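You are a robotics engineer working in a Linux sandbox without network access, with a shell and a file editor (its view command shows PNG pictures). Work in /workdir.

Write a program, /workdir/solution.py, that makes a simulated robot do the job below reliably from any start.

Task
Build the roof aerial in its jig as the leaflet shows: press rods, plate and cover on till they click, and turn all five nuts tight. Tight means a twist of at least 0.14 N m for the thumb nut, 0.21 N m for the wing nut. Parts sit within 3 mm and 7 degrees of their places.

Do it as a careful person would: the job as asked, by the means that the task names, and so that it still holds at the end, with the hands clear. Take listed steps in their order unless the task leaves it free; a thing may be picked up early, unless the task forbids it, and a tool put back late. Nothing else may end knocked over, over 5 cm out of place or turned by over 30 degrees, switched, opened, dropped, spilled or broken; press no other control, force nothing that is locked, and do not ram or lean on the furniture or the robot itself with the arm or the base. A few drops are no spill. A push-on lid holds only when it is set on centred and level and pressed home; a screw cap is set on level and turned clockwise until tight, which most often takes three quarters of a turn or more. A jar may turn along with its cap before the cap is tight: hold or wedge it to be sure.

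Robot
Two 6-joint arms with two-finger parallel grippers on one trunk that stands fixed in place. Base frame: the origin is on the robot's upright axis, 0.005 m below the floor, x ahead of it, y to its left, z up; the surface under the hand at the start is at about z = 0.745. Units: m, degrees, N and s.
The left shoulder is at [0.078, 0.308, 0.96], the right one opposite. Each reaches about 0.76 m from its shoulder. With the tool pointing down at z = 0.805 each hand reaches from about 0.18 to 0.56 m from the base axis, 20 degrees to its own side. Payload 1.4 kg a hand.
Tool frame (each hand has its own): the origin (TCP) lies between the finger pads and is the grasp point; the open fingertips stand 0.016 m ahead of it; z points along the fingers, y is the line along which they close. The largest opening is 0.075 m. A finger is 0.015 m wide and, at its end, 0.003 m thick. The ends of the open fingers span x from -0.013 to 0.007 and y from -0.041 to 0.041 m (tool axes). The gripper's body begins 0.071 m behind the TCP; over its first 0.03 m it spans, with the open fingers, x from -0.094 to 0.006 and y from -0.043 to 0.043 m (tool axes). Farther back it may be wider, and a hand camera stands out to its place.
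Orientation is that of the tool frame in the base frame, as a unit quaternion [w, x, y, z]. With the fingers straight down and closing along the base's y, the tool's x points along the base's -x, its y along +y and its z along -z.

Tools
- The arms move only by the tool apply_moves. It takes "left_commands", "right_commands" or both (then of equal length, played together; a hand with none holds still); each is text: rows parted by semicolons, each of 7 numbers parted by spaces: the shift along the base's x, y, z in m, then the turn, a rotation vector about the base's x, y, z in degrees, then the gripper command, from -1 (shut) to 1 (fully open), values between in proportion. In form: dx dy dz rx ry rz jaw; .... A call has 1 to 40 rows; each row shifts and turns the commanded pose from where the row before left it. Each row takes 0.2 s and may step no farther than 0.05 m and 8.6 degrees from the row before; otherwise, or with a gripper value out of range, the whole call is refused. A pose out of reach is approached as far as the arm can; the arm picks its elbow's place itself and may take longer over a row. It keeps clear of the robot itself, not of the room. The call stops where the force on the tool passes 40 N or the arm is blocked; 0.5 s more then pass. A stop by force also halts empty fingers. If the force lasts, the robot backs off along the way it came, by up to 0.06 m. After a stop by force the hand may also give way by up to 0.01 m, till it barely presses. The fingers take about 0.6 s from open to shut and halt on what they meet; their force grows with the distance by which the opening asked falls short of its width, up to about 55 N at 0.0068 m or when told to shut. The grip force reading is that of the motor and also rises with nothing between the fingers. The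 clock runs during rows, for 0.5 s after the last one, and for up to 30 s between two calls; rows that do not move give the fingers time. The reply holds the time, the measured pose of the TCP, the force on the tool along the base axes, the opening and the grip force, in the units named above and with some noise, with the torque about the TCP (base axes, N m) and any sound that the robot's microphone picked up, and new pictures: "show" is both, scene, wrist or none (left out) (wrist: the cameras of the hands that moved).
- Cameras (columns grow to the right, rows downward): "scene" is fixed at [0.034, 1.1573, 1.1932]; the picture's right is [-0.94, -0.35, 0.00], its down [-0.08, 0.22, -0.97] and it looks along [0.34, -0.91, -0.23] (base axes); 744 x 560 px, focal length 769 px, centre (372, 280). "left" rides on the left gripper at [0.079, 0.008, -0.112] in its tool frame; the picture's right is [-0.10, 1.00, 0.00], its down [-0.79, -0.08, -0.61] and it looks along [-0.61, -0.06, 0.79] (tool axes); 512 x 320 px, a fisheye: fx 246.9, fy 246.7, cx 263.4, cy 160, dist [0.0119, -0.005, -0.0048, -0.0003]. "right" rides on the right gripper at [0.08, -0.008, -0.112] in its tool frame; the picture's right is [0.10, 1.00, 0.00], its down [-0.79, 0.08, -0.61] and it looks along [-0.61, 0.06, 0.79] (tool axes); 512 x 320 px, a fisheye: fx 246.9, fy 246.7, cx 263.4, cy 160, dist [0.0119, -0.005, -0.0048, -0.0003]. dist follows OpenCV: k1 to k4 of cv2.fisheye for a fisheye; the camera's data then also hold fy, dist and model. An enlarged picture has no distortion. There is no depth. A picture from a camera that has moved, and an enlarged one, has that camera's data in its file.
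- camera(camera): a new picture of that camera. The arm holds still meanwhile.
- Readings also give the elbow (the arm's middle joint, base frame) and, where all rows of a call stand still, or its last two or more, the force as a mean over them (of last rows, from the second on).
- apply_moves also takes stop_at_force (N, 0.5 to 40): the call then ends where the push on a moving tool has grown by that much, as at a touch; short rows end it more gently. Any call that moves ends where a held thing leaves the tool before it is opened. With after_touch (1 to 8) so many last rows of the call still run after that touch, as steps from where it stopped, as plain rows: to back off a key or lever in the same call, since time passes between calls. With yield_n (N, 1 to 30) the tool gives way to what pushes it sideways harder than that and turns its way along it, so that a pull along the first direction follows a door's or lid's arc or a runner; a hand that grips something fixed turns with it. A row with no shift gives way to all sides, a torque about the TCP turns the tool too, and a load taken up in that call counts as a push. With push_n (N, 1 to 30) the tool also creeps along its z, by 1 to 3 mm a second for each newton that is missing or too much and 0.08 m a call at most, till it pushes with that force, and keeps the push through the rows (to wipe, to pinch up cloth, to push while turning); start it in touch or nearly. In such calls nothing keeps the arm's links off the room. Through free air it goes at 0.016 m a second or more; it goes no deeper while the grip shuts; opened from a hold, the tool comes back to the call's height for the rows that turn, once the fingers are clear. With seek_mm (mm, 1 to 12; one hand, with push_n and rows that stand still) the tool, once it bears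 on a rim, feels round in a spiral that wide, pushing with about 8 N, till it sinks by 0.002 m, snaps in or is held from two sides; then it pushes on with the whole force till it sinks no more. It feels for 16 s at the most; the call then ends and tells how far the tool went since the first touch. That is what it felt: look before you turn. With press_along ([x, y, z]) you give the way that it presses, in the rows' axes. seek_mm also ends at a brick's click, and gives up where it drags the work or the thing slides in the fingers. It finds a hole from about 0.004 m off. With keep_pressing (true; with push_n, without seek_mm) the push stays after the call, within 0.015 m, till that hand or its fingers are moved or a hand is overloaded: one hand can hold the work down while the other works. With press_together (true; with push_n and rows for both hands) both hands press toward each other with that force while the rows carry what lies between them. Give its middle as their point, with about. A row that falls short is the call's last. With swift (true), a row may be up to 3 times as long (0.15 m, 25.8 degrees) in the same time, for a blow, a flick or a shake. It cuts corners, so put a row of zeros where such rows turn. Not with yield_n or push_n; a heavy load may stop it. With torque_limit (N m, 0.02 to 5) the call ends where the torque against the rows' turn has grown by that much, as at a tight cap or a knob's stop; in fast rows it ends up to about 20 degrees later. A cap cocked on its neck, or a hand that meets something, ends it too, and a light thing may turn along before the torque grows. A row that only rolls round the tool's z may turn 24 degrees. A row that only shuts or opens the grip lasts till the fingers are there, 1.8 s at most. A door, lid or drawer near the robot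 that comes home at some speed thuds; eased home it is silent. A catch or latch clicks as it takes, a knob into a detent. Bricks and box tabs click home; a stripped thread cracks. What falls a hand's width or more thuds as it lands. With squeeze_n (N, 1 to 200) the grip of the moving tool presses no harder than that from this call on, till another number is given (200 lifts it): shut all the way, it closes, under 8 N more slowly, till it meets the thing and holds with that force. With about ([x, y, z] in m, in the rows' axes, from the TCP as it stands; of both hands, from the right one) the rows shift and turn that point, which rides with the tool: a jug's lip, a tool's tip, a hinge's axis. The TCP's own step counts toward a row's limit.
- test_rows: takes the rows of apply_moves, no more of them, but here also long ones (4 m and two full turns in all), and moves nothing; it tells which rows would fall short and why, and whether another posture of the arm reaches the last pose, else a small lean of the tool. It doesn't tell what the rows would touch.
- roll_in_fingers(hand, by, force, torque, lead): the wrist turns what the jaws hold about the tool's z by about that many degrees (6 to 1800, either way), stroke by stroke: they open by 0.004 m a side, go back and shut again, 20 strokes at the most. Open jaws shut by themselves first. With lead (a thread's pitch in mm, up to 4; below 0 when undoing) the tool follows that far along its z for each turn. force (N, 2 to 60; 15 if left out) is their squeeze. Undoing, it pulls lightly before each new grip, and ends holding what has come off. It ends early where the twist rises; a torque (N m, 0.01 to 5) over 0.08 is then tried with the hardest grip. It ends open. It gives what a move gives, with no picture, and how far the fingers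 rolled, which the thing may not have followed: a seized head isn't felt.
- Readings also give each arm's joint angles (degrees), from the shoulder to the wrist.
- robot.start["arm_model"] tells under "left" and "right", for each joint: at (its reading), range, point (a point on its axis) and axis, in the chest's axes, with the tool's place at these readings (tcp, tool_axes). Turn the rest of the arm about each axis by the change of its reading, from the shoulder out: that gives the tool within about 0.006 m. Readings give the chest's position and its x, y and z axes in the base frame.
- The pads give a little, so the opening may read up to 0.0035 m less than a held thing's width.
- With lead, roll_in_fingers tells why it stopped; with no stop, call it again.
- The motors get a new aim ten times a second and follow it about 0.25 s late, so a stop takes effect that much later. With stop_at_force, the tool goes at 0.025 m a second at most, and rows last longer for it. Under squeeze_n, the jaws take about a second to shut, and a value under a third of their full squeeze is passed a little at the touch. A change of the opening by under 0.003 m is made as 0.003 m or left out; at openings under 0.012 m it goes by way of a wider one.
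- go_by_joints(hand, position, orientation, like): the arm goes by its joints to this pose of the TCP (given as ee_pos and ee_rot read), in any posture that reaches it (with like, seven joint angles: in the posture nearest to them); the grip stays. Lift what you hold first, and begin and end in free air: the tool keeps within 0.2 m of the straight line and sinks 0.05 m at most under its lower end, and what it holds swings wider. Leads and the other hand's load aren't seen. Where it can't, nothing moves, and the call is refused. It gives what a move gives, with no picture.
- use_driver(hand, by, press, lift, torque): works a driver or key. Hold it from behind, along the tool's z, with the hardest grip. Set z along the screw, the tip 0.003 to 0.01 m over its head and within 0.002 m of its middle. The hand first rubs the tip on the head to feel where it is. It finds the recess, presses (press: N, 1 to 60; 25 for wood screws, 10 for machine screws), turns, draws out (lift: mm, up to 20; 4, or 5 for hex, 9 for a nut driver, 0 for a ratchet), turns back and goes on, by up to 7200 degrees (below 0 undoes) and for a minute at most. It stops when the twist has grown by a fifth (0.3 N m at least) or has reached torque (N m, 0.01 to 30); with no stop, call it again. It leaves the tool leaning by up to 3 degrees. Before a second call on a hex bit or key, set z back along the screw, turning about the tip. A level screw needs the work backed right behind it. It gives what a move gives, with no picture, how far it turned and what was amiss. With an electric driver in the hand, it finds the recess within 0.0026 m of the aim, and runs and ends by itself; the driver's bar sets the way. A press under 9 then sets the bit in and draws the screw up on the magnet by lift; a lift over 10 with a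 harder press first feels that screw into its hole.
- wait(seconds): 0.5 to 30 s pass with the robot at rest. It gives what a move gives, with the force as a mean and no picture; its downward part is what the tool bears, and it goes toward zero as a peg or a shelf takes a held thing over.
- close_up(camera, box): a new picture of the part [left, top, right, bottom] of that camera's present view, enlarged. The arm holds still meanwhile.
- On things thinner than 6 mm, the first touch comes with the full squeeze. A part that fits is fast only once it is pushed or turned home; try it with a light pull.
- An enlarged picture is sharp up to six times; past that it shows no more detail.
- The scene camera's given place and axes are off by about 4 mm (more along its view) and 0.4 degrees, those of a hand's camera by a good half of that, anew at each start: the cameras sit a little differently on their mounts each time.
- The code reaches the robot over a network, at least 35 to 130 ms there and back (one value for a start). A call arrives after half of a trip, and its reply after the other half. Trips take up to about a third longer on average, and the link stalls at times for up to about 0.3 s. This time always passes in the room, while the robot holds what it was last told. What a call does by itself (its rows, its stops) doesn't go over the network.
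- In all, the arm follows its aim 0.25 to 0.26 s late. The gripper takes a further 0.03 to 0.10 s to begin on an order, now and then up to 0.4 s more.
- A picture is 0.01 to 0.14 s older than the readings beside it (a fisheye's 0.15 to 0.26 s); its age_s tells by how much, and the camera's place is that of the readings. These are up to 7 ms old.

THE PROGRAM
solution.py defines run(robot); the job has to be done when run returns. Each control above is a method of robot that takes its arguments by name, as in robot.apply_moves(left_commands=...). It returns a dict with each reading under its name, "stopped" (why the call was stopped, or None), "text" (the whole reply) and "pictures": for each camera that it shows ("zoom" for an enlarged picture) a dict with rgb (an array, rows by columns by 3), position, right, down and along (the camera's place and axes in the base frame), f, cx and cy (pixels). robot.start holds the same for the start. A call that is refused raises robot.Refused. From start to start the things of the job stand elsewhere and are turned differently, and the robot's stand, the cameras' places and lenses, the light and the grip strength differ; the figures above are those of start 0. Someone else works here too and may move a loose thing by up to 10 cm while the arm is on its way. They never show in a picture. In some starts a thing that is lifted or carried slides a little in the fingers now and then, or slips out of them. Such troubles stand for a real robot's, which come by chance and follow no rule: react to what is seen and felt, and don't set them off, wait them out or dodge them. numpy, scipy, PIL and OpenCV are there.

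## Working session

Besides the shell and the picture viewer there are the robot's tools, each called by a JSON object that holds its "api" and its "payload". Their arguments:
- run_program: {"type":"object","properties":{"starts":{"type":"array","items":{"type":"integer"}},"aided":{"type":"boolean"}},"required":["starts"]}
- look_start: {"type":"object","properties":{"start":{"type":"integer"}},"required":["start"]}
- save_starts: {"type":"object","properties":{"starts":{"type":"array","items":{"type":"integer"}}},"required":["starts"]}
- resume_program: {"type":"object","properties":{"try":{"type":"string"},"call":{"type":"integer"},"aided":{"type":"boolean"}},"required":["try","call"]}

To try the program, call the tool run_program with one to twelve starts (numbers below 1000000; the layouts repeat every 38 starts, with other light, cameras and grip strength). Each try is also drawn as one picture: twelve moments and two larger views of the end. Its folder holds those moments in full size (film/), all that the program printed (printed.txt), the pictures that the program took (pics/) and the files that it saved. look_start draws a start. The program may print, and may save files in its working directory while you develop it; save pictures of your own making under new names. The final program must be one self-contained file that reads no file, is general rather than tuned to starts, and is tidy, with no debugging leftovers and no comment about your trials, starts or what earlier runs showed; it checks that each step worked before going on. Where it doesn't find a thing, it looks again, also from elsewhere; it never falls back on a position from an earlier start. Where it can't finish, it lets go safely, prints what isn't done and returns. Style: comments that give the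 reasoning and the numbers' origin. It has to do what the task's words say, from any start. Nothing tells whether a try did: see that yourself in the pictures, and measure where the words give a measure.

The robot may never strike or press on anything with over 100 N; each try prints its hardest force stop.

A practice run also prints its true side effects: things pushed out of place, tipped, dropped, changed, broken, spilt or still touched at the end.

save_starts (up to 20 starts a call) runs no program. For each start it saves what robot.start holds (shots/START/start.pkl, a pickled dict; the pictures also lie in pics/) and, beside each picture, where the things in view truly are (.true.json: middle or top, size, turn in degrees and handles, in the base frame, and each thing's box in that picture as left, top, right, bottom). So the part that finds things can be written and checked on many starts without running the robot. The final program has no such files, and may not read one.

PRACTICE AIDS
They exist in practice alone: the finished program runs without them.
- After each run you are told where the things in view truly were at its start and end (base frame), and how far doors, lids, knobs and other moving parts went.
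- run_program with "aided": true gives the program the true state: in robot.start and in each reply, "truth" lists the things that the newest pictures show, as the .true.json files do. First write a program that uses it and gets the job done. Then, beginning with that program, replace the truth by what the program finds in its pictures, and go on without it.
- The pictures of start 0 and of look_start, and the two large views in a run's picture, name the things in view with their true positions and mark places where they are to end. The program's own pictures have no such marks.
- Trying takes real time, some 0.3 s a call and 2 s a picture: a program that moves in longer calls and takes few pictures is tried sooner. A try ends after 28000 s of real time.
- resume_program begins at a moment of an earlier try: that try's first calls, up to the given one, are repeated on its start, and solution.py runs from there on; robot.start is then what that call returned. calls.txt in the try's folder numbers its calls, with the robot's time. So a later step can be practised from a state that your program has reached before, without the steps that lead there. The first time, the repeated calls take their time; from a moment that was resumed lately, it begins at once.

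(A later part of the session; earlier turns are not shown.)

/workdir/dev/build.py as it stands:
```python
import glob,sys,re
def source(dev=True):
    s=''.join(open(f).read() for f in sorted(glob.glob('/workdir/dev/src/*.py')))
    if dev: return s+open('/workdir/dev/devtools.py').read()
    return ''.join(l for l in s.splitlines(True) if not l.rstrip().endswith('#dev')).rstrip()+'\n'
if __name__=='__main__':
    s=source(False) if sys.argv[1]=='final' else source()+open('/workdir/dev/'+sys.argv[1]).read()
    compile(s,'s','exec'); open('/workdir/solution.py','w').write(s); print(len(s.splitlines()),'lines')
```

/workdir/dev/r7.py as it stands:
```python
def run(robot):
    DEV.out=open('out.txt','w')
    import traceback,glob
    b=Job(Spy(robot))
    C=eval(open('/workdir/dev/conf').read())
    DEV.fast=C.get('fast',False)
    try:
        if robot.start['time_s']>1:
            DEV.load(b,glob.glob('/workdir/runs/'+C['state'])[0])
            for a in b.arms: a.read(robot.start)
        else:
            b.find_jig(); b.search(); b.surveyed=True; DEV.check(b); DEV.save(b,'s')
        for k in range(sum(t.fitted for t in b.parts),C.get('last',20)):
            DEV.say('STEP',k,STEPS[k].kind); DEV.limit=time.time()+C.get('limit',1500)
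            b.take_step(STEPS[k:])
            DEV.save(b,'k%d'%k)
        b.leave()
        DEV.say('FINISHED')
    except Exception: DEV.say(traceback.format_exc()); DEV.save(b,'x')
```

```bash
cd /workdir/dev; cat src/10_geom.py; sed -n 1,26p src/25_parts.py; sed -n 60,343p src/50_arm.py
```

```text
import copy
import functools
import itertools
import re
from collections import namedtuple

import cv2
import numpy as np
from scipy.spatial import ConvexHull, KDTree
from scipy.spatial.transform import Rotation


class Mishap(Exception):
    """Something didn't go as expected; the step starts over."""


class GiveUp(Exception):
    """A step can't be done."""


# ----------------------------------------------------------------------------
# Poses: 4 x 4 matrices. Lengths are in mm and angles in degrees throughout;
# only the calls to the robot are in metres.
# ----------------------------------------------------------------------------

X, Y, Z = np.eye(3)
RAD = np.pi / 180
norm = np.linalg.norm


def unit(v):
    return v / (norm(v, axis=-1, keepdims=True) + 1e-12)


def shift(x=0.0, y=0.0, z=0.0):
    T = np.eye(4)
    T[:3, 3] = x, y, z
    return T


def turn(rotvec):
    T = np.eye(4)
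    T[:3, :3] = cv2.Rodrigues(np.asarray(rotvec, float) * RAD)[0]
    return T


def turn_about(point, rotvec):
    return shift(*point) @ turn(rotvec) @ shift(*-np.asarray(point))


def rotvec(T):
    return Rotation.from_matrix(T[:3, :3]).as_rotvec() / RAD


def inv(T):
    out = np.eye(4)
    out[:3, :3] = T[:3, :3].T
    out[:3, 3] = -T[:3, :3].T @ T[:3, 3]
    return out


def nudge(six):
    """The pose for a small shift (first three numbers) and turn (last three)."""
    T = turn(six[3:])
    T[:3, 3] = six[:3]
    return T


def as_six(T):
    return np.r_[T[:3, 3], rotvec(T)]


def carry(T):
    """The 6 x 6 matrix A with T @ nudge(v) = nudge(A @ v) @ T for small v."""
    R = T[:3, :3]
    x, y, z = T[:3, 3] * RAD
    A = np.zeros((6, 6))
    A[:3, :3] = A[3:, 3:] = R
    A[:3, 3:] = np.array([[0, -z, y], [z, 0, -x], [-y, x, 0]]) @ R
    return A


def at(T, points):
    return np.asarray(points) @ T[:3, :3].T + T[:3, 3]


def angle(a, b):
    return np.arccos(np.clip(unit(a) @ unit(b), -1, 1)) / RAD


def bearing(v):
    return np.arctan2(v[1], v[0]) / RAD


def wrap(a, period=360):
    return (a + period / 2) % period - period / 2

# ----------------------------------------------------------------------------
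# The kit. Sizes are measured from close pictures of the parts. A part's origin
# is the middle of its underside. The world's axes are the jig's: x across the
# boom and away from the robot, y along it to the left, z up from the mat.
# ----------------------------------------------------------------------------

SIDES = (-1, 1)
BOOM_TOP = 46
ROD_HOLES = [279.6 - 38 * k for k in range(7)]
PLATE_HOLE = -4.1
SHORT_STUD = -142.1
LONG_STUDS = (-194.1, -262.1)
MAT = np.array([175, 468])  # the mat reaches at least this far from the jig's middle
TEAL = np.array([0.48, 0.04])  # its chroma in white light
OFF_MAT = 0.25  # half the way from that to grey

# The leaflet's steps. seat is the part's place, entry how far above that it first
# meets a stud, a rail or the boom, and finish what makes it fast.
Step = namedtuple("Step", "kind seat entry finish")


def step(kind, x, y, height, yaw, entry, finish=None):
    # Parts that are on measure 0.35 mm nearer than the middle of the jig's outline.
    return Step(kind, shift(x - 0.35, y, BOOM_TOP + height) @ turn(Z * yaw), entry, finish)


    poses = np.array(links(q)[:6])
    axes = np.einsum("nij,nj->ni", poses[:, :3, :3], [axis for _, axis in LINKS])
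    torque = np.zeros(6)
    for k, kg, place in MASSES:
        lever = (at(poses[k], place) - poses[:, :3, 3]) / 1000
        torque[:k + 1] += 9.8 * kg * (lever[:, 0] * axes[:, 1] - lever[:, 1] * axes[:, 0])[:k + 1]
    return torque


def joint_angles(T):
    """The angles for one or many tool poses; out of reach, the elbow comes out straight."""
    R = T[..., :3, :3]
    wrist = T[..., :3, 3] - R @ WRIST_TO_TCP
    q0 = np.arctan2(wrist[..., 1], wrist[..., 0])
    c, s = np.cos(q0)[..., None], np.sin(q0)[..., None]
    out, side = c * R[..., 0, :] + s * R[..., 1, :], c * R[..., 1, :] - s * R[..., 0, :]
    q4 = np.arcsin(side[..., 2].clip(-1, 1))
    q5 = np.arctan2(-side[..., 0], side[..., 1])
    pitch = (np.arctan2(out[..., 2], R[..., 2, 2]) + 1) % (2 * np.pi) - 1
    r = np.hypot(wrist[..., 0], wrist[..., 1]) - 20 - 74 * np.sin(pitch)
    z = wrist[..., 2] - 74 * np.cos(pitch)
    upper, fore = 264, np.hypot(245, 60)
    bend = np.arccos(((r * r + z * z - upper ** 2 - fore ** 2) / (2 * upper * fore)).clip(-1, 1))
    q1 = np.arctan2(r, z) - np.arctan2(fore * np.sin(bend), upper + fore * np.cos(bend))
    q2 = bend + np.arctan2(60, 245)
    return np.stack([q0, q1, q2, pitch - q1 - q2, q4, q5], -1) / RAD


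HOME = np.array([0, 15, 90, 75, 0, 0])
STRETCHED = 70  # with the elbow straighter than this, the readings get worse
HOME_SLOPES = links(HOME)[-1][:3, :3] @ jacobian(HOME)[:3]


def offsets(q):
    """The tool's shift (mm) that comes with a degree's error in each joint's zero.

    Camera measurements show that the tool's place reads true in the home posture whatever
    the zeros are, and that this offset's outward part fades as the elbow straightens.
    """
    heading, tilt = q[..., 0] * RAD, (q[..., 1] + (q[..., 2] - 13.8) / 2) * RAD
    out = np.stack([np.sin(tilt) * np.cos(heading), np.sin(tilt) * np.sin(heading), np.cos(tilt)], -1)
    faded = 0.019 * (STRETCHED - q[..., 2:3]).clip(0) * out
    return faded[..., None] * (out @ HOME_SLOPES)[..., None, :] - HOME_SLOPES


def rotation_of(columns):
    u, _, vt = np.linalg.svd(np.array(columns).T)
    T = np.eye(4)
    T[:3, :3] = u @ vt
    return T


def eased(count):
    """Fractions of a way, closer together at both ends so that the soft arm doesn't swing."""
    steps = np.minimum(np.minimum(np.arange(count) + 1, count - np.arange(count) - 0.3), 2)
    return np.cumsum(steps) / steps.sum()


class Arm:
    """One arm: where its tool truly is, and moves to true poses in the world."""

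    def __init__(self, robot, side, belief, jig, heard):
        self.robot, self.side, self.jig, self.heard = robot, side, jig, heard
        self.sign = s = 1 if side == "left" else -1
        self.shoulder = shift(60, 300 * s, 960)
        # The camera's given pose on the tool, to more digits than the data sheet has.
        place = (80.44, 8.36, -111.5) if s > 0 else (78.65, -8.27, -112.97)
        self.given_mount = shift(*place) @ rotation_of(
            [(-0.0975 * s, 0.9952, 0), (-0.7871, -0.0771 * s, -0.612), (-0.6091, -0.0597 * s, 0.7909)])
        # The readings are off by how the arm is bolted on, by each joint's zero and
        # by how far its gears give under load (degrees for each N m).
        self.root = Unknown(belief, self.shoulder, about(3.5, 0.6))
        self.zero = Unknown(belief, np.zeros(6), [0.5, 0.5, 0.5, 3, 3, 3])
        self.give = Unknown(belief, np.array([0, 0.06, 0.06, 0.6, 1.4, 0]), [0, 0.03, 0.03, 0.3, 0.4, 0])
        self.mount = Unknown(belief, self.given_mount, about(2, 0.3))
        self.slack = Unknown(belief, np.eye(4), SLACK)
        self.aside = np.array([35 * s, 0, 88, 80, 0, 0])  # a posture out of the other arm's way
        self.mat = TEAL
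        self.held = self.grip = None
        self.opening = WIDEST
        self.play = np.zeros(6)  # how far each link trails its motor
        self.trim = np.zeros(6)  # what has been learnt of each joint's droop
        self.motors = None
        self.read(robot.start)
        self.goal = self.q
        self.aim = self.shoulder @ links(self.q)[-1]
        self.adrift = False

    def read(self, reply):
        w, x, y, z = reply[self.side + "_ee_rot"]
        T = shift(*np.multiply(reply[self.side + "_ee_pos"], 1000))
        T[:3, :3] = Rotation.from_quat([x, y, z, w]).as_matrix()
        self.motors = joint_angles(inv(self.shoulder) @ T)
        self.gap = reply[self.side + "_finger_gap"] * 1000
        self.reply = reply

    @property
    def q(self):
        return self.motors - self.play

    def sag(self, q):
        return self.zero.value + self.give.value * gravity(q)

    def stand(self):
        return inv(self.jig.value) @ self.root.value

    def reach(self, q):
        """The tool's true pose from the shoulder at these readings."""
        return shift(*offsets(q) @ self.zero.value) @ links(q + self.sag(q))[-1]

    def tool(self):
        q, T = self.q, self.reach(self.q)
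        J = jacobian(q + self.sag(q)) @ (self.zero.J + gravity(q)[:, None] * self.give.J)
        J[:3] += T[:3, :3].T @ offsets(q) @ self.zero.J
        return self.jig.estimate().inverse() @ self.root.estimate() @ Estimate(T, J) @ self.slack.estimate()

    def camera(self):
        return self.tool() @ self.mount.estimate()

    def pose(self, q=None):
        return self.stand() @ self.reach(self.q if q is None else q) @ self.slack.value

    def rough_angles(self, T, sag=None, rounds=2):
        """The readings for one or many tool poses, to a degree or so."""
        T, sag = inv(self.stand()) @ T, self.zero.value if sag is None else sag
        place, q = T[..., :3, 3].copy(), HOME
        for _ in range(rounds):
            T[..., :3, 3] = place - offsets(q) @ self.zero.value
            q = joint_angles(T) - sag
        return q

    def angles(self, T):
        return self.rough_angles(T @ inv(self.slack.value), self.sag(self.rough_angles(T)), 5)

    def send(self, aims, **options):
        """Plays one row for each set of joint angles; tells whether all of them ran."""
        rows, jaw = [], min(2 * self.opening / WIDEST - 1, 1)
        for q in aims:
            T = self.aim if q is None else self.shoulder @ links(q.clip(LOWEST, HIGHEST))[-1]
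            size = max(norm((T - self.aim)[:3, 3]) / 49, norm(rotvec(T @ inv(self.aim))) / 8.5)
            for left in range(int(size / (3 if options.get("swift") else 1)) + 1, 0, -1):
                # The robot takes a row to 0.1 mm and 0.01 degrees; the aim follows what it takes.
                step = ((T - self.aim)[:3, 3] / left).round(1)
                spin = (rotvec(T @ inv(self.aim)) / left).round(2)
                self.aim = shift(*step) @ turn_about(self.aim[:3, 3], spin) @ self.aim
                rows.append(" ".join(f"{v:.4f}" for v in [*step / 1000, *spin, jaw]))
        for first in range(0, len(rows), 40):
            commands = {self.side + "_commands": ";".join(rows[first:first + 40])}
            if not self.take(self.robot.apply_moves(**commands, **options)):
                return False
        return True

    def listen(self, reply):
        self.heard += re.findall(r"\w+", " ".join(re.findall(r"heard:(.*)", reply["text"])))
        return reply

    def take(self, reply):
        before = links(self.q)[-1]
        self.read(reply)
        moved = as_six(inv(before) @ links(self.q)[-1])
        self.slack.fade(0.98 * np.exp(-norm(moved[:3]) / 150 - norm(moved[3:]) / 40),
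                        SLACK * (1 + max(STRETCHED - self.q[2], 0) / 18))
        self.listen(reply)
        short = bool(reply["stopped"]) or "out of reach" in reply["text"]
        if short:
            # The commanded pose is now known only roughly.
            self.goal, self.aim, self.adrift = self.q, self.shoulder @ links(self.q)[-1], True
        if self.held and self.gap < EMPTY:
            raise Mishap("it has slipped from the fingers")
        return not short

    def follow(self, goals, load=None, touching=False, urge=0, **options):
        """Goes through joint angles, aiming ahead by what friction holds back.

        load is a force and torque (N, N m, tool axes) for each goal, to bear on whatever is touched.
        urge is how much farther still to aim each joint that goes that way.
        """
        aims, q, play = [], self.q, self.play
        turning_point, heading = q, np.zeros(6)
        for k, goal in enumerate(goals):
            # A joint that is near enough gets an aim in the middle of its dead band, and so rests.
            way = np.sign(goal - q) * (abs(goal - q) > NEAR_ENOUGH)
            turning_point = np.where(way * heading < 0, q, turning_point)
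            q, play, heading = np.where(way, [goal, BACKLASH * way, way], [q, play, heading])
            band = DEAD_BAND + 0.065 * abs(gravity(goal)) + (urge * way).clip(0)
            aims.append(q + play + band * way + self.trim)
            if load is not None:
                aims[-1] += (load[k] / about(1000 * RAD, 1)) @ jacobian(goal) * (1 / STIFFNESS + self.give.value)
        self.goal = goals[-1]
        first = self.q  #dev
        done = self.send(aims, **options)
        # A link stays where it last turned round till its motor has taken up the play.
        self.play = (self.motors - turning_point).clip(-BACKLASH, BACKLASH)
        DEV.log.append(dict(side=self.side, n=len(goals), first=first, goal=self.goal, q=self.q, trim=self.trim.copy(), touch=touching or load is not None, swift=options.get('swift'), call=DEV.calls))  #dev
        if done and not touching and load is None and not options:
            self.trim = (self.trim + 0.06 * (q + play - self.motors).clip(-0.6, 0.6)).clip(-0.5, 0.5)
        return done

    def glide(self, *poses, pace=12, **options):
        """Goes in straight lines through poses, by about pace mm a row."""
        goals, start = [], self.pose()
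        for T in poses:
            way = as_six(inv(start) @ T)
            count = max(norm(way[:3]) / pace, norm(way[3:]) / 7)
            goals += [self.angles(start @ nudge(way * t)) for t in eased(int(count * 1.3) + 1)]
            start = T
        # The last row is doubled, so that the arm is at rest for the next picture.
        return self.follow(goals + goals[-1:], **options)

    def bear_down(self, poses, forces, point, **options):
        """Goes through poses, a row each, pressing down with so many newtons at a point of the tool."""
        pushes = [-force * T[2, :3] for T, force in zip(poses, forces)]
        load = [np.r_[push, np.cross(point / 1000, push)] for push in pushes]
        return self.follow([self.angles(T) for T in poses], load, **options)

    def swing(self, *stops, speed=1):
        """Goes quickly through free air, by way of joint angles."""
        goals, start = [], self.q
        for stop in stops:
            way = jacobian((start + stop) / 2) @ (stop - start)
            count = max(norm(way[:3]) / 42, norm(way[3:]) / 18, abs(stop - start)[:5].max() / 8)
            goals += [start + (stop - start) * t for t in eased(int(count / speed + 2.2))]
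            start = stop
        return self.follow(goals, swift=True)

    def settle(self, T, sideways, upright, points=(Z * FINGERTIP,), tries=6, **options):
        """Closes in on a pose till these points of the tool miss it by no more than so many mm."""
        urge = 0
        for _ in range(tries):
            miss = at(self.pose(), points) - at(T, points)
            if norm(miss[:, :2], axis=1).max() < sideways and abs(miss[:, 2].mean()) < upright:
                break
            # A joint that friction has stopped short wouldn't stir for the same aim again.
            short = (self.goal - self.q).clip(-0.35, 0.35)
            urge = urge * (urge * short > 0) + 0.6 * short
            self.glide(T, urge=urge, **options)
        DEV.say("   settle", _, (at(self.pose(), points) - at(T, points)).ravel())  #dev

    def is_caught(self):
        """Whether the tool is twice as far from its goal as it ever stays in free air."""
        return norm((self.pose() - self.pose(self.goal))[:3, 3]) > 14

    def regain(self):
        """Sets the commanded pose outright after a call that was cut short; in free air only."""
        if self.adrift:
            x, y, z, w = Rotation.from_matrix(self.aim[:3, :3]).as_quat()
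            try:
                self.adrift = not self.take(self.robot.go_by_joints(
                    hand=self.side, position=list(self.aim[:3, 3] / 1000), orientation=[w, x, y, z],
                    like=self.reply[self.side + "_joint angles"]))
            except self.robot.Refused:
                pass

    def jaws(self, opening):
        self.opening = float(np.clip(opening, 0, WIDEST))
        self.send([None])

    def grips(self, grip):
        """Whether the shut fingers are as far apart as they should be for a grip."""
        return EMPTY < self.gap < grip.width + 3 and (grip.squirms or self.gap > grip.width - 6)

    def snap(self, frame=None):
        """A picture from the hand camera, enlarged to a frame if one is given."""
        if frame is None:
            reply = self.robot.camera(camera=self.side)
        else:
            reply = self.robot.close_up(camera=self.side, box=[int(v) for v in frame])
        data = self.listen(reply)["pictures"][self.side if frame is None else "zoom"]
        # The camera's data hold the tool's reading to one more digit than a move's reply.
        given = shift(*np.multiply(data["position"], 1000)) @ rotation_of(
            [data["right"], data["down"], data["along"]])
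        self.motors = joint_angles(inv(self.shoulder) @ given @ inv(self.given_mount))
        return Picture(data)

    def hides(self, points, margin=2.5):
        """Which points, in the camera's axes, lie behind the gripper."""
        points, eye = at(self.mount.value, points), self.mount.value[:3, 3]
        hidden = PALM.hides(points, eye, margin, 1)
        for s in SIDES:
            mirror, apart = np.array([1, s, 1]), Y * self.gap / 2
            hidden |= FINGER.hides(points * mirror - apart, eye * mirror - apart, margin)
        return hidden
```

```bash
cd /workdir/dev; cat src/75_survey.py
```

```text
# ----------------------------------------------------------------------------
# Finding the jig and the parts
# ----------------------------------------------------------------------------

# Places to look at, in two rounds: all over the mat, as high as the aerial,
# and down into the strip that the boom hides from the robot.
STRIP = [(22, y, 8) for y in (-40, 60, -170, 190)]
LOOKOUTS = [[(x * s - 15, y, 62) for y, s in ((130, 1), (390, -1), (-110, 1), (-370, -1)) for x in (-115, 0, 115)] + STRIP,
            [(x, y, 62) for y in (450, 260, 60, -60, -240, -420) for x in (-165, -65, 35, 155)] + STRIP]

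# How a part is taken to lie: as at the start, a little off that, or any way at all.
FLAT, ASKEW, TUMBLED = range(3)


def best_of(fits, count):
    return sorted(fits, key=lambda fit: -fit.score)[:count]


def evidence(fit):
    """By how many mm of edge a fit does better than chance."""
    return (fit.score - 0.55) * fit.length


class Surveyor(Bench):
    def wide_view(self, arm):
        """A whole picture. It also gives the mat's colour, against which all others are judged."""
        picture = arm.snap()
        chroma = picture.chroma[::3, ::3].reshape(-1, 2)
        for _ in range(4):
            near = chroma[norm(chroma - arm.mat, axis=1) < 0.2]
            if len(near) > 200:
                arm.mat = np.median(near, 0)
        return picture

    def find_fingers(self, arm):
        """Measures how the camera sits on the hand, from the open fingers against the mat."""
        def predict():
            return arm.mount.estimate().inverse()

        for s in SIDES:
            shape = Shape([Solid((piece.points + Y * WIDEST / 2) * [1, s, 1]) for piece in FINGER.solids[:2]])
            picture = self.close_up(arm, [at(arm.pose(), [0, s * WIDEST / 2, 0])])
            fit = Fit(picture, shape, predict().T, self.belief.spread(predict()),
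                      lambda points: points[:, 2] > 0).best()
            DEV.show(fit, "fingers")  #dev
            if fit.score > 0.4:
                T, noise = fit.reading()
                self.belief.update(predict, T, noise + covariance(about(0.1, 2), shift(0, s * WIDEST / 2, 10)))
            DEV.say("fingers", arm.side, fit.score, as_six(inv(arm.given_mount) @ arm.mount.value))  #dev

    def rough_jig(self, arm, picture):
        """The jig's pose that best explains which pixels show mat, and the share that it explains."""
        pixels = np.mgrid[0:picture.size[0]:5, 0:picture.size[1]:5].reshape(2, -1).T
        rays = picture.rays(pixels)
        free = picture.shows(rays) & ~arm.hides(rays * 400, 5)
        rays, (u, v) = rays[free], pixels[free].T
        teal = norm(picture.chroma[v, u] - arm.mat, axis=1) < OFF_MAT
        guess = self.seen_by(arm, self.jig)
        root = np.linalg.cholesky(self.belief.spread(guess))

        def agreement(draw):
            camera = inv(guess.T @ nudge(root @ draw))
            ways = rays @ camera[:3, :3].T
            low, high = (camera[:3, 3] + ways * (z - camera[2, 3]) / ways[:, 2:].clip(None, -0.01)
                         for z in (0, BOOM_TOP - 5))
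            leaflet = (low[:, 0] > 196) & (abs(low[:, 1] - 12) < 216)
            boom = (abs(high[:, 0]) < 11) & (abs(high[:, 1] - 5) < 298)
            return np.mean(teal == (over_mat(low) & ~leaflet & ~boom))

        # Draws poses at random, then again and again round the best tenth of them.
        random = np.random.default_rng(0)
        draws = random.normal(size=(3000, 6))
        for _ in range(20):
            best = np.array(sorted(draws, key=lambda d: 0.0005 * d @ d - agreement(d))[:50])
            draws = random.multivariate_normal(best.mean(0), 1.4 * np.cov(best.T), 500)
        return guess.T @ nudge(root @ best.mean(0)), agreement(best[0]) * (teal.mean() > 0.2)

    def sight_jig(self, arm, near, reach=150):
        """Measures the stretch of the jig nearest to a point."""
        y = np.clip(near[1], reach - 300, 300 - reach)
        picture = self.close_up(arm, [(0, y - reach, BOOM_TOP), (0, y + reach, BOOM_TOP)])
        return self.measure(arm, picture, self.jig)

    def find_jig(self):
        for arm in self.arms:
            arm.swing(arm.aside)
        for arm in self.arms:
            # Postures with the hand high over the table's middle, then its sides.
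            for heading in (-30, -5, -50):
                arm.swing(np.array([heading * arm.sign, 14, 78, 84, 0, -heading * arm.sign]))
                picture = self.wide_view(arm)
                T, share = self.rough_jig(arm, picture)
                fit = Fit(picture, self.jig.shape, T, covariance([7, 11, 8, 2, 3, 1]),
                          self.sight_test(arm, self.jig)).best()
                DEV.show(fit, "roughjig")  #dev
                DEV.say("rough jig", arm.side, share, fit.score, as_six(inv(T) @ fit.T))  #dev
                if share > 0.8 and fit.score > 0.45:
                    self.belief.update(lambda: self.seen_by(arm, self.jig), fit.T,
                                       covariance([2, 2, 3, 1, 6, 0.5], shift(0, 0, BOOM_TOP)))
                    if self.sight_jig(arm, Y * 150 * arm.sign):
                        break
            else:
                raise GiveUp("the jig isn't to be seen")
            self.find_fingers(arm)
            arm.swing(arm.aside)

    def aim_camera(self, point, distance, arms=None, but=None):
        """Takes the handier arm's camera to where it has a point in sight; returns that arm, if any."""
        options = []
        for arm in arms or self.arms:
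            ahead = bearing(point - arm.stand()[:3, 3])
            for yaw, lean, side in itertools.product((0, ahead / 2, ahead, -50, 50, -90, 90), range(-10, 41, 5), (0, -15, 15)):
                # The middle of what the fingers leave in view lies 17 degrees off the tool's axis.
                T = (shift(*point) @ turn(Z * yaw) @ turn(X * side) @ turn(Y * (180 - lean))
                     @ shift(*-arm.given_mount[:3, 3] - at(turn(Y * -17), Z * distance)))
                cost = self.reach_cost(arm, T) + (abs(lean + 5) + abs(side) + abs(yaw) / 3) / 100
                cost += sum(np.exp(-(norm(at(T, arm.given_mount[:3, 3]) - eye) / 55) ** 4) for eye in self.eyes[-3:])
                options.append((cost - 0.3 * (point[1] * arm.sign > 0), arm, T))
        cloud, least, best = self.cloud(), np.inf, None
        for cost, arm, T in sorted(options, key=lambda option: option[0]):
            if cost < least:
                cost += 5 * self.screened(arm, T, point, but)
            if cost < least and self.elbow_room(arm, T, cloud) > 15 and self.clearance(T, WIDEST, cloud) > 25:
                least, best, pose = cost, arm, T
        if not best:
            return self.aim_camera(point, distance + 40, arms, but) if distance < 300 else None
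        DEV.say("aim", best.side, point, least, best.rough_angles(pose), self.screened(best, pose, point, but))  #dev
        best.opening = WIDEST
        self.eyes += [at(pose, best.given_mount[:3, 3])] * self.surveyed
        self.travel(best, pose)
        return best

    def blobs(self, arm, picture, near, spacing=np.inf):
        """Points on whatever stands out from the mat and is no known thing, each with its blob's radius."""
        pitch = 2.5
        ground = np.mgrid[-195:260:pitch, -480:540:pitch, 8:9][..., 0].transpose(1, 2, 0)
        seen = at(inv(arm.pose() @ arm.mount.value), ground)
        clear = picture.shows(seen) & (norm((ground - near)[..., :2], axis=2) < 270)
        clear[clear] = self.sight_test(arm, margin=4)(seen[clear]) & (BACKDROP.distance(ground[clear]) > 14)
        tint = sample(picture.chroma, picture.pixels(seen)) - arm.mat

        def thick(mask, cells):
            return cv2.morphologyEx(np.uint8(mask), cv2.MORPH_OPEN, np.ones((cells, cells), np.uint8)) > 0

        def pieces(mask):
            count, labels, stats, _ = cv2.connectedComponentsWithStats(np.uint8(mask & clear))
            for k in sorted(range(1, count), key=lambda k: -stats[k, 4]):
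                if stats[k, 4] * pitch ** 2 > 45:
                    (x, y), radius = cv2.minEnclosingCircle(np.float32(ground[labels == k][:, :2]))
                    yield np.array([x, y, 8]), radius, labels == k

        # A rod's clip also shows by its colour where the rod has rolled off the mat.
        for colour in (RED, YELLOW, BLUE):
            for middle, _, _ in pieces(thick(has_colour(tint, colour), 3)):
                yield middle, 0
        other = (ground[..., 0] > -MAT[0]) & (abs(ground[..., 1]) < MAT[1]) & (norm(tint, axis=2) > OFF_MAT)
        DEV.masks(sample(picture.rgb, picture.pixels(seen)), [(0, has_colour(tint, c)) for c in (RED, YELLOW, BLUE)] + [(0, other)], clear)  #dev
        for middle, radius, mask in pieces(other):
            for core, _, _ in pieces(thick(mask, 7)):
                yield core, radius
            yield middle, radius
            if radius > 1.5 * spacing:
                yield from zip(thinned(ground[mask], spacing / 2), itertools.repeat(radius))

    def stuff_test(self, arm, picture, but, step=4):
        """A function that tells how well a fit covers what is neither mat nor a known thing: 1 at best."""
        camera = arm.pose() @ arm.mount.value
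        pixels = (np.indices(picture.size // step).T + 0.5) * step
        rays = picture.rays(pixels).reshape(-1, 3)
        seen = rays * camera[2, 3] / -(rays @ camera[2, :3]).clip(None, -0.05)[:, None]
        ground = at(camera, seen)
        leaflet = BACKDROP.distance(ground) < 4
        clear = self.sight_test(arm, but, 1.5)(seen) & ~leaflet & (ground[:, 0] > -MAT[0]) & (abs(ground[:, 1]) < MAT[1])
        # Bare metal mirrors the mat, so mat inside the shape counts only half against it.
        stuff = np.where(norm(sample(picture.chroma, pixels) - arm.mat, axis=2) > OFF_MAT * 0.7, 1, -0.5)
        # Where no mat is behind it there's no telling; but the leaflet's print would fit anything.
        clear, hidden = clear.reshape(stuff.shape), 0.5 * ~leaflet.reshape(stuff.shape)

        def covers(fit):
            inside = fit.silhouette(step)
            beside = cv2.dilate(inside, np.ones((9, 9))) - cv2.dilate(inside, np.ones((3, 3)))
            return (np.where(clear, stuff, hidden) * inside - clear * stuff.clip(0) * beside).sum() / (inside.sum() + 20)

        return covers

    def guesses(self, kind, eye, point, scatter, lying, others):
        """Poses of a kind of part on the line of sight to a point, each with its covariance."""
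        sight = point - eye
        # Thin parts lie on blocks at the start. doubt is of the height and the two tilts.
        heights, *doubt = ([3], 8, 12, 12) if lying else ([6], 5, 1.5, 1.5) if kind.propped else ([0], 0.3, 1, 1)
        postures = kind.postures
        if lying == TUMBLED:
            # It may also have fallen onto other things.
            beneath = others[norm(np.cross(others - point, unit(sight)), axis=1) < kind.shape.radius + scatter]
            postures, heights = kind.tumbled(), np.arange(3, min(beneath[:, 2].max(initial=0) + 10, 70), 22)
        if lying and kind.is_rod:
            # Off the mat's edge a rod lies lower, and rolled by any angle.
            postures = postures + [shift(0, 0, -2) @ turn(Y * roll) @ shift(*-kind.shape.middle)
                                   for roll in range(50, 160, 20)]
        step = np.clip(6 / kind.shape.radius / RAD, 6 if lying == TUMBLED else 4, 15)
        for rest, height in itertools.product(postures, heights):
            centre = at(rest, kind.shape.middle)
            if height < 10 or centre[2] + height < 75 + kind.shape.middle[2]:
                place = eye + sight * (min(centre[2], 20) + height - eye[2]) / sight[2]
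                spread = covariance([scatter, scatter, *doubt, step], inv(rest) @ shift(*centre))
                for yaw in np.arange(0, 360 / kind.order if abs(rest[2, 2]) > 0.99 else 360, step):
                    yield shift(*place[:2], height) @ turn(Z * yaw) @ shift(*-centre[:2]) @ rest, spread

    def recognise(self, arm, picture, kind, middle, scatter, but=None, lying=FLAT):
        """The best fit, if any, of a kind of part near the line of sight to a point, however it is turned."""
        camera, in_sight = arm.pose() @ arm.mount.value, self.sight_test(arm, but)
        blind, others = self.belief.spread(arm.camera().inverse()), np.r_[self.cloud(but), self.rests]
        # Among so many postures, some fit any straight edges; the outline has to fit as well.
        covers = self.stuff_test(arm, picture, but) if lying == TUMBLED and not kind.is_rod else lambda fit: 1

        def start(P, spread):
            fit = Fit(picture, kind.shape, inv(camera) @ P, spread + covariance(blind, inv(P)), in_sight)
            fit.kind, fit.place, fit.doubt = kind, P, spread
            return fit.shifted(rough=True)

        def finish(fit):
            P = camera @ fit.refine().T
            fit.raw = fit.score, covers(fit)  #dev
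            fit.score *= min(1, fit.share / 0.6) * self.colour_match(arm, fit, kind) * min(1, 0.7 + 0.4 * covers(fit))
            # A neighbour that looks alike isn't taken for it.
            fit.score *= all(norm(at(P, kind.shape.middle) - other.middle()) > 12 for other in self.standing(but))
            if lying == TUMBLED:
                # It has to rest on something; a single picture tells its distance to a few mm.
                points = at(P, kind.shape.cloud)
                lowest = points[points[:, 0] > -MAT[0] - 20, 2].min(initial=99)
                fit.score *= 1 if abs(min(kind.shape.distance(at(inv(P), others)).min(), lowest - 3)) < 9 else 0.85
            return fit

        starts = [fit for guess in self.guesses(kind, camera[:3, 3], middle, scatter, lying, others) for fit in start(*guess)]
        starts = sorted(best_of(starts, 3000), key=lambda fit: -fit.score * (0.5 + covers(fit)))
        fits = [finish(fit) for fit in starts[:[3 * len(kind.postures) + 1, 10 + 18 * kind.is_rod, 80][lying]]]
        # The postures tried are far apart, so the best are shaken a few times to find a better one near by.
        random = np.random.default_rng(0)
        for _ in range(4 * (lying == TUMBLED)):
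            fits += [finish(other) for fit in best_of(fits, 8)
                     for jolt in random.multivariate_normal(np.zeros(6), fit.doubt / 2, 5)
                     for other in start(camera @ fit.T @ nudge(jolt), fit.doubt)]
        return best_of(fits, 1)

    def make_out(self, arm, picture, kind, middle, scatter, but=None, enough=1):
        """As recognise, in any posture. The freer a fit is to tilt, the more edges it finds by chance."""
        fits = []
        for lying, chance in ((FLAT, 0), (ASKEW, 0.03), (TUMBLED, 0.06)):
            if all(fit.score < enough for fit in fits):
                for fit in self.recognise(arm, picture, kind, middle, scatter, but, lying):
                    fit.score -= chance
                    DEV.blob(middle, lying, None, [fit], fit)  #dev
                    fits += [fit] * int(lying != TUMBLED or fit.score > CONVINCING)
        return best_of(fits, 1)

    def adopt(self, arm, thing, fit):
        thing.known, thing.holder = True, None
        thing.place.reset(fit.place, fit.doubt)
        self.belief.update(lambda: self.seen_by(arm, thing), *fit.reading())

    def spot_again(self, arm, thing):
        """Measures a loose part, without trusting how it was turned; tells whether it is still there."""
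        picture = self.close_up(arm, at(thing.pose(), thing.shape.corners))
        if self.measure(arm, picture, thing, CONVINCING):
            return True
        fits = self.make_out(arm, picture, thing.kind, thing.middle(), 10, thing, CONVINCING + 0.06)
        score = max([fit.score for fit in fits] + [CONVINCING - 0.07])
        if self.measure(arm, picture, thing, score - 0.02):
            return True
        if fits and fits[0].score == score:
            self.adopt(arm, thing, fits[0])
            return True
        return False

    def view_afresh(self, thing):
        """Takes a camera to a new view of a part; returns its arm."""
        arm = self.aim_camera(thing.middle(), 190 + thing.shape.radius / 2, but=thing)
        if not arm:
            raise Mishap("no camera gets near it")
        self.sight_jig(arm, thing.middle())
        return arm

    def missing(self):
        return {t.kind: t for t in self.parts if not t.known}

    def make_sure(self, thing):
        """Looks at a find from elsewhere: chance fits don't stand up to that, nor does one kind pass for another."""
        arm = self.view_afresh(thing)
        picture = self.close_up(arm, [thing.middle()], thing.shape.radius + 25)
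        fits = [fit for kind in self.kinds.values() if kind.is_round and thing.kind.is_round
                for fit in self.recognise(arm, picture, kind, thing.middle(), 10, thing)]
        rival = next((f for f in best_of(fits, 1) if f.kind is not thing.kind and f.score > CONVINCING + 0.06), None)
        thing.known = not rival and self.spot_again(arm, thing)
        DEV.say("made sure", thing.kind.name, thing.known, [(f.kind.name, round(float(f.score), 2)) for f in fits])  #dev
        if rival and rival.kind in self.missing():
            self.adopt(arm, self.missing()[rival.kind], rival)

    def inspect(self, arm, wide, near, lying, skipped):
        """Tries the missing parts on each blob round a point; returns the doubtful finds."""
        tried, doubtful = [], []
        while wanted := set(self.missing()) - {skipped}:
            for middle, radius in self.blobs(arm, wide, near):
                if norm((middle - near)[:2]) > 190 or any(
                        norm(middle - before) < 8 and (size or not radius) for before, size in tried):
                    continue
                tried.append((middle, radius))
                kinds = [k for k in self.kinds.values() if (k.shape.radius < 2.2 * radius + 12 if radius else k.is_rod)]
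                if not wanted & set(kinds):
                    continue
                picture = self.close_up(arm, [middle], min(max(k.shape.radius for k in kinds), 1.3 * radius or 80) + 12)
                # Of the shapes that fit, the one that explains the most edge is taken. Kinds that
                # aren't missing join in, so that one of them isn't mistaken for another.
                fits = []
                for kind in sorted(kinds, key=lambda k: k not in wanted):
                    if kind in wanted or any(f.score > CONVINCING for f in fits):
                        fits += self.recognise(arm, picture, kind, middle, 4 + kind.shape.radius / 8,
                                               lying=ASKEW if middle[1] > MAT[1] else lying)
                fit = max(fits, key=evidence, default=None)
                DEV.blob(middle, radius, None, fits, fit)  #dev
                if fit and fit.score > CONVINCING and fit.kind in wanted:
                    thing = self.missing()[fit.kind]
                    self.adopt(arm, thing, fit)
                    # In full view, even a nut gives 25 to 40.
                    doubtful += [thing] * int(evidence(fit) < 27)
                    # What was found may be the blob's neighbour.
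                    tried.pop()
                    break
            else:
                break
        return doubtful

    def hunt(self, arm, wide, near, thing):
        """Tries a lost part in every posture: on all that is unexplained round a point, and on what it fell onto."""
        radius, fell, last = thing.shape.radius, thing.pose(), thing.middle()
        spacing, tried, fits = 12 + radius / 2, [], []
        points = [middle for middle, size in self.blobs(arm, wide, near, spacing)
                  if norm((middle - near)[:2]) < 190 and (size > radius / 4 or thing.kind.colour and not size)]
        tops = self.cloud()
        tops = tops[(tops[:, 2] > 20) & (norm((tops - last)[:, :2], axis=1) < 50)]
        for group in (points, thinned(tops, spacing) if norm((near - last)[:2]) < 130 else []):
            for point in sorted(group, key=lambda p: norm((p - last)[:2]) // 80):
                if all(norm(point - before) > spacing for before in tried) and all(f.score < 0.7 for f in fits):
                    tried.append(point)
                    picture = self.close_up(arm, [point], radius + spacing)
                    fits += self.make_out(arm, picture, thing.kind, point, spacing / 2)
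        for fit in best_of(fits, 1):
            if fit.score > CONVINCING:
                self.adopt(arm, thing, fit)
                self.make_sure(thing)
                if not thing.known:
                    thing.place.value = fell

    def search(self, kind=None, lost=None):
        """Looks for all missing parts or one of a kind; for one that was lost, first where it last was."""
        def count():
            return sum(t.known for t in self.parts if t.kind is kind)

        before = count()
        rounds = [np.array(points, float) for points in LOOKOUTS]
        if lost:
            near = np.r_[lost.middle()[:2], 8]
            rounds = [[near]] * 2 + [sorted(points, key=lambda p: norm(p - near)) for points in rounds]
        for k, points in enumerate(rounds):
            for point in points:
                arm = self.missing() and count() == before and self.aim_camera(point, 220 if k % 2 else 260)
                if not arm:
                    continue
                self.sight_jig(arm, point)
                wide, knocked = self.wide_view(arm), []
                if lost and k == 0:
                    # It may have knocked its neighbours. Those that aren't found elsewhere count as covered up.
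                    knocked = [t for t in self.standing() if not t.fitted and t.kind is not kind
                               and norm(t.middle() - near) < t.shape.radius + 80 and not self.spot_again(arm, t)]
                for thing in knocked:
                    thing.known = False
                doubtful = self.inspect(arm, wide, point, ASKEW if k % 2 or knocked else FLAT, lost and kind)
                for thing in knocked:
                    thing.known = True
                if lost:
                    self.hunt(arm, wide, point, lost)
                for thing in doubtful:
                    self.make_sure(thing)
```

```bash
cd /workdir/dev; python build.py final; head -30 /workdir/solution.py; python build.py r7.py; echo "dict(limit=2000)" > conf; df -h /workdir | tail -1; du -sh /workdir/runs
```

```text
2819 lines
import copy
import functools
import itertools
import re
from collections import namedtuple

import cv2
import numpy as np
from scipy.spatial import ConvexHull, KDTree
from scipy.spatial.transform import Rotation


class Mishap(Exception):
    """Something didn't go as expected; the step starts over."""


class GiveUp(Exception):
    """A step can't be done."""


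# ----------------------------------------------------------------------------
# Poses: 4 x 4 matrices. Lengths are in mm and angles in degrees throughout;
# only the calls to the robot are in metres.
# ----------------------------------------------------------------------------

X, Y, Z = np.eye(3)
RAD = np.pi / 180
norm = np.linalg.norm


2965 lines
/dev/vda        252G   15G   67G  19% /
13G	/workdir/runs
```

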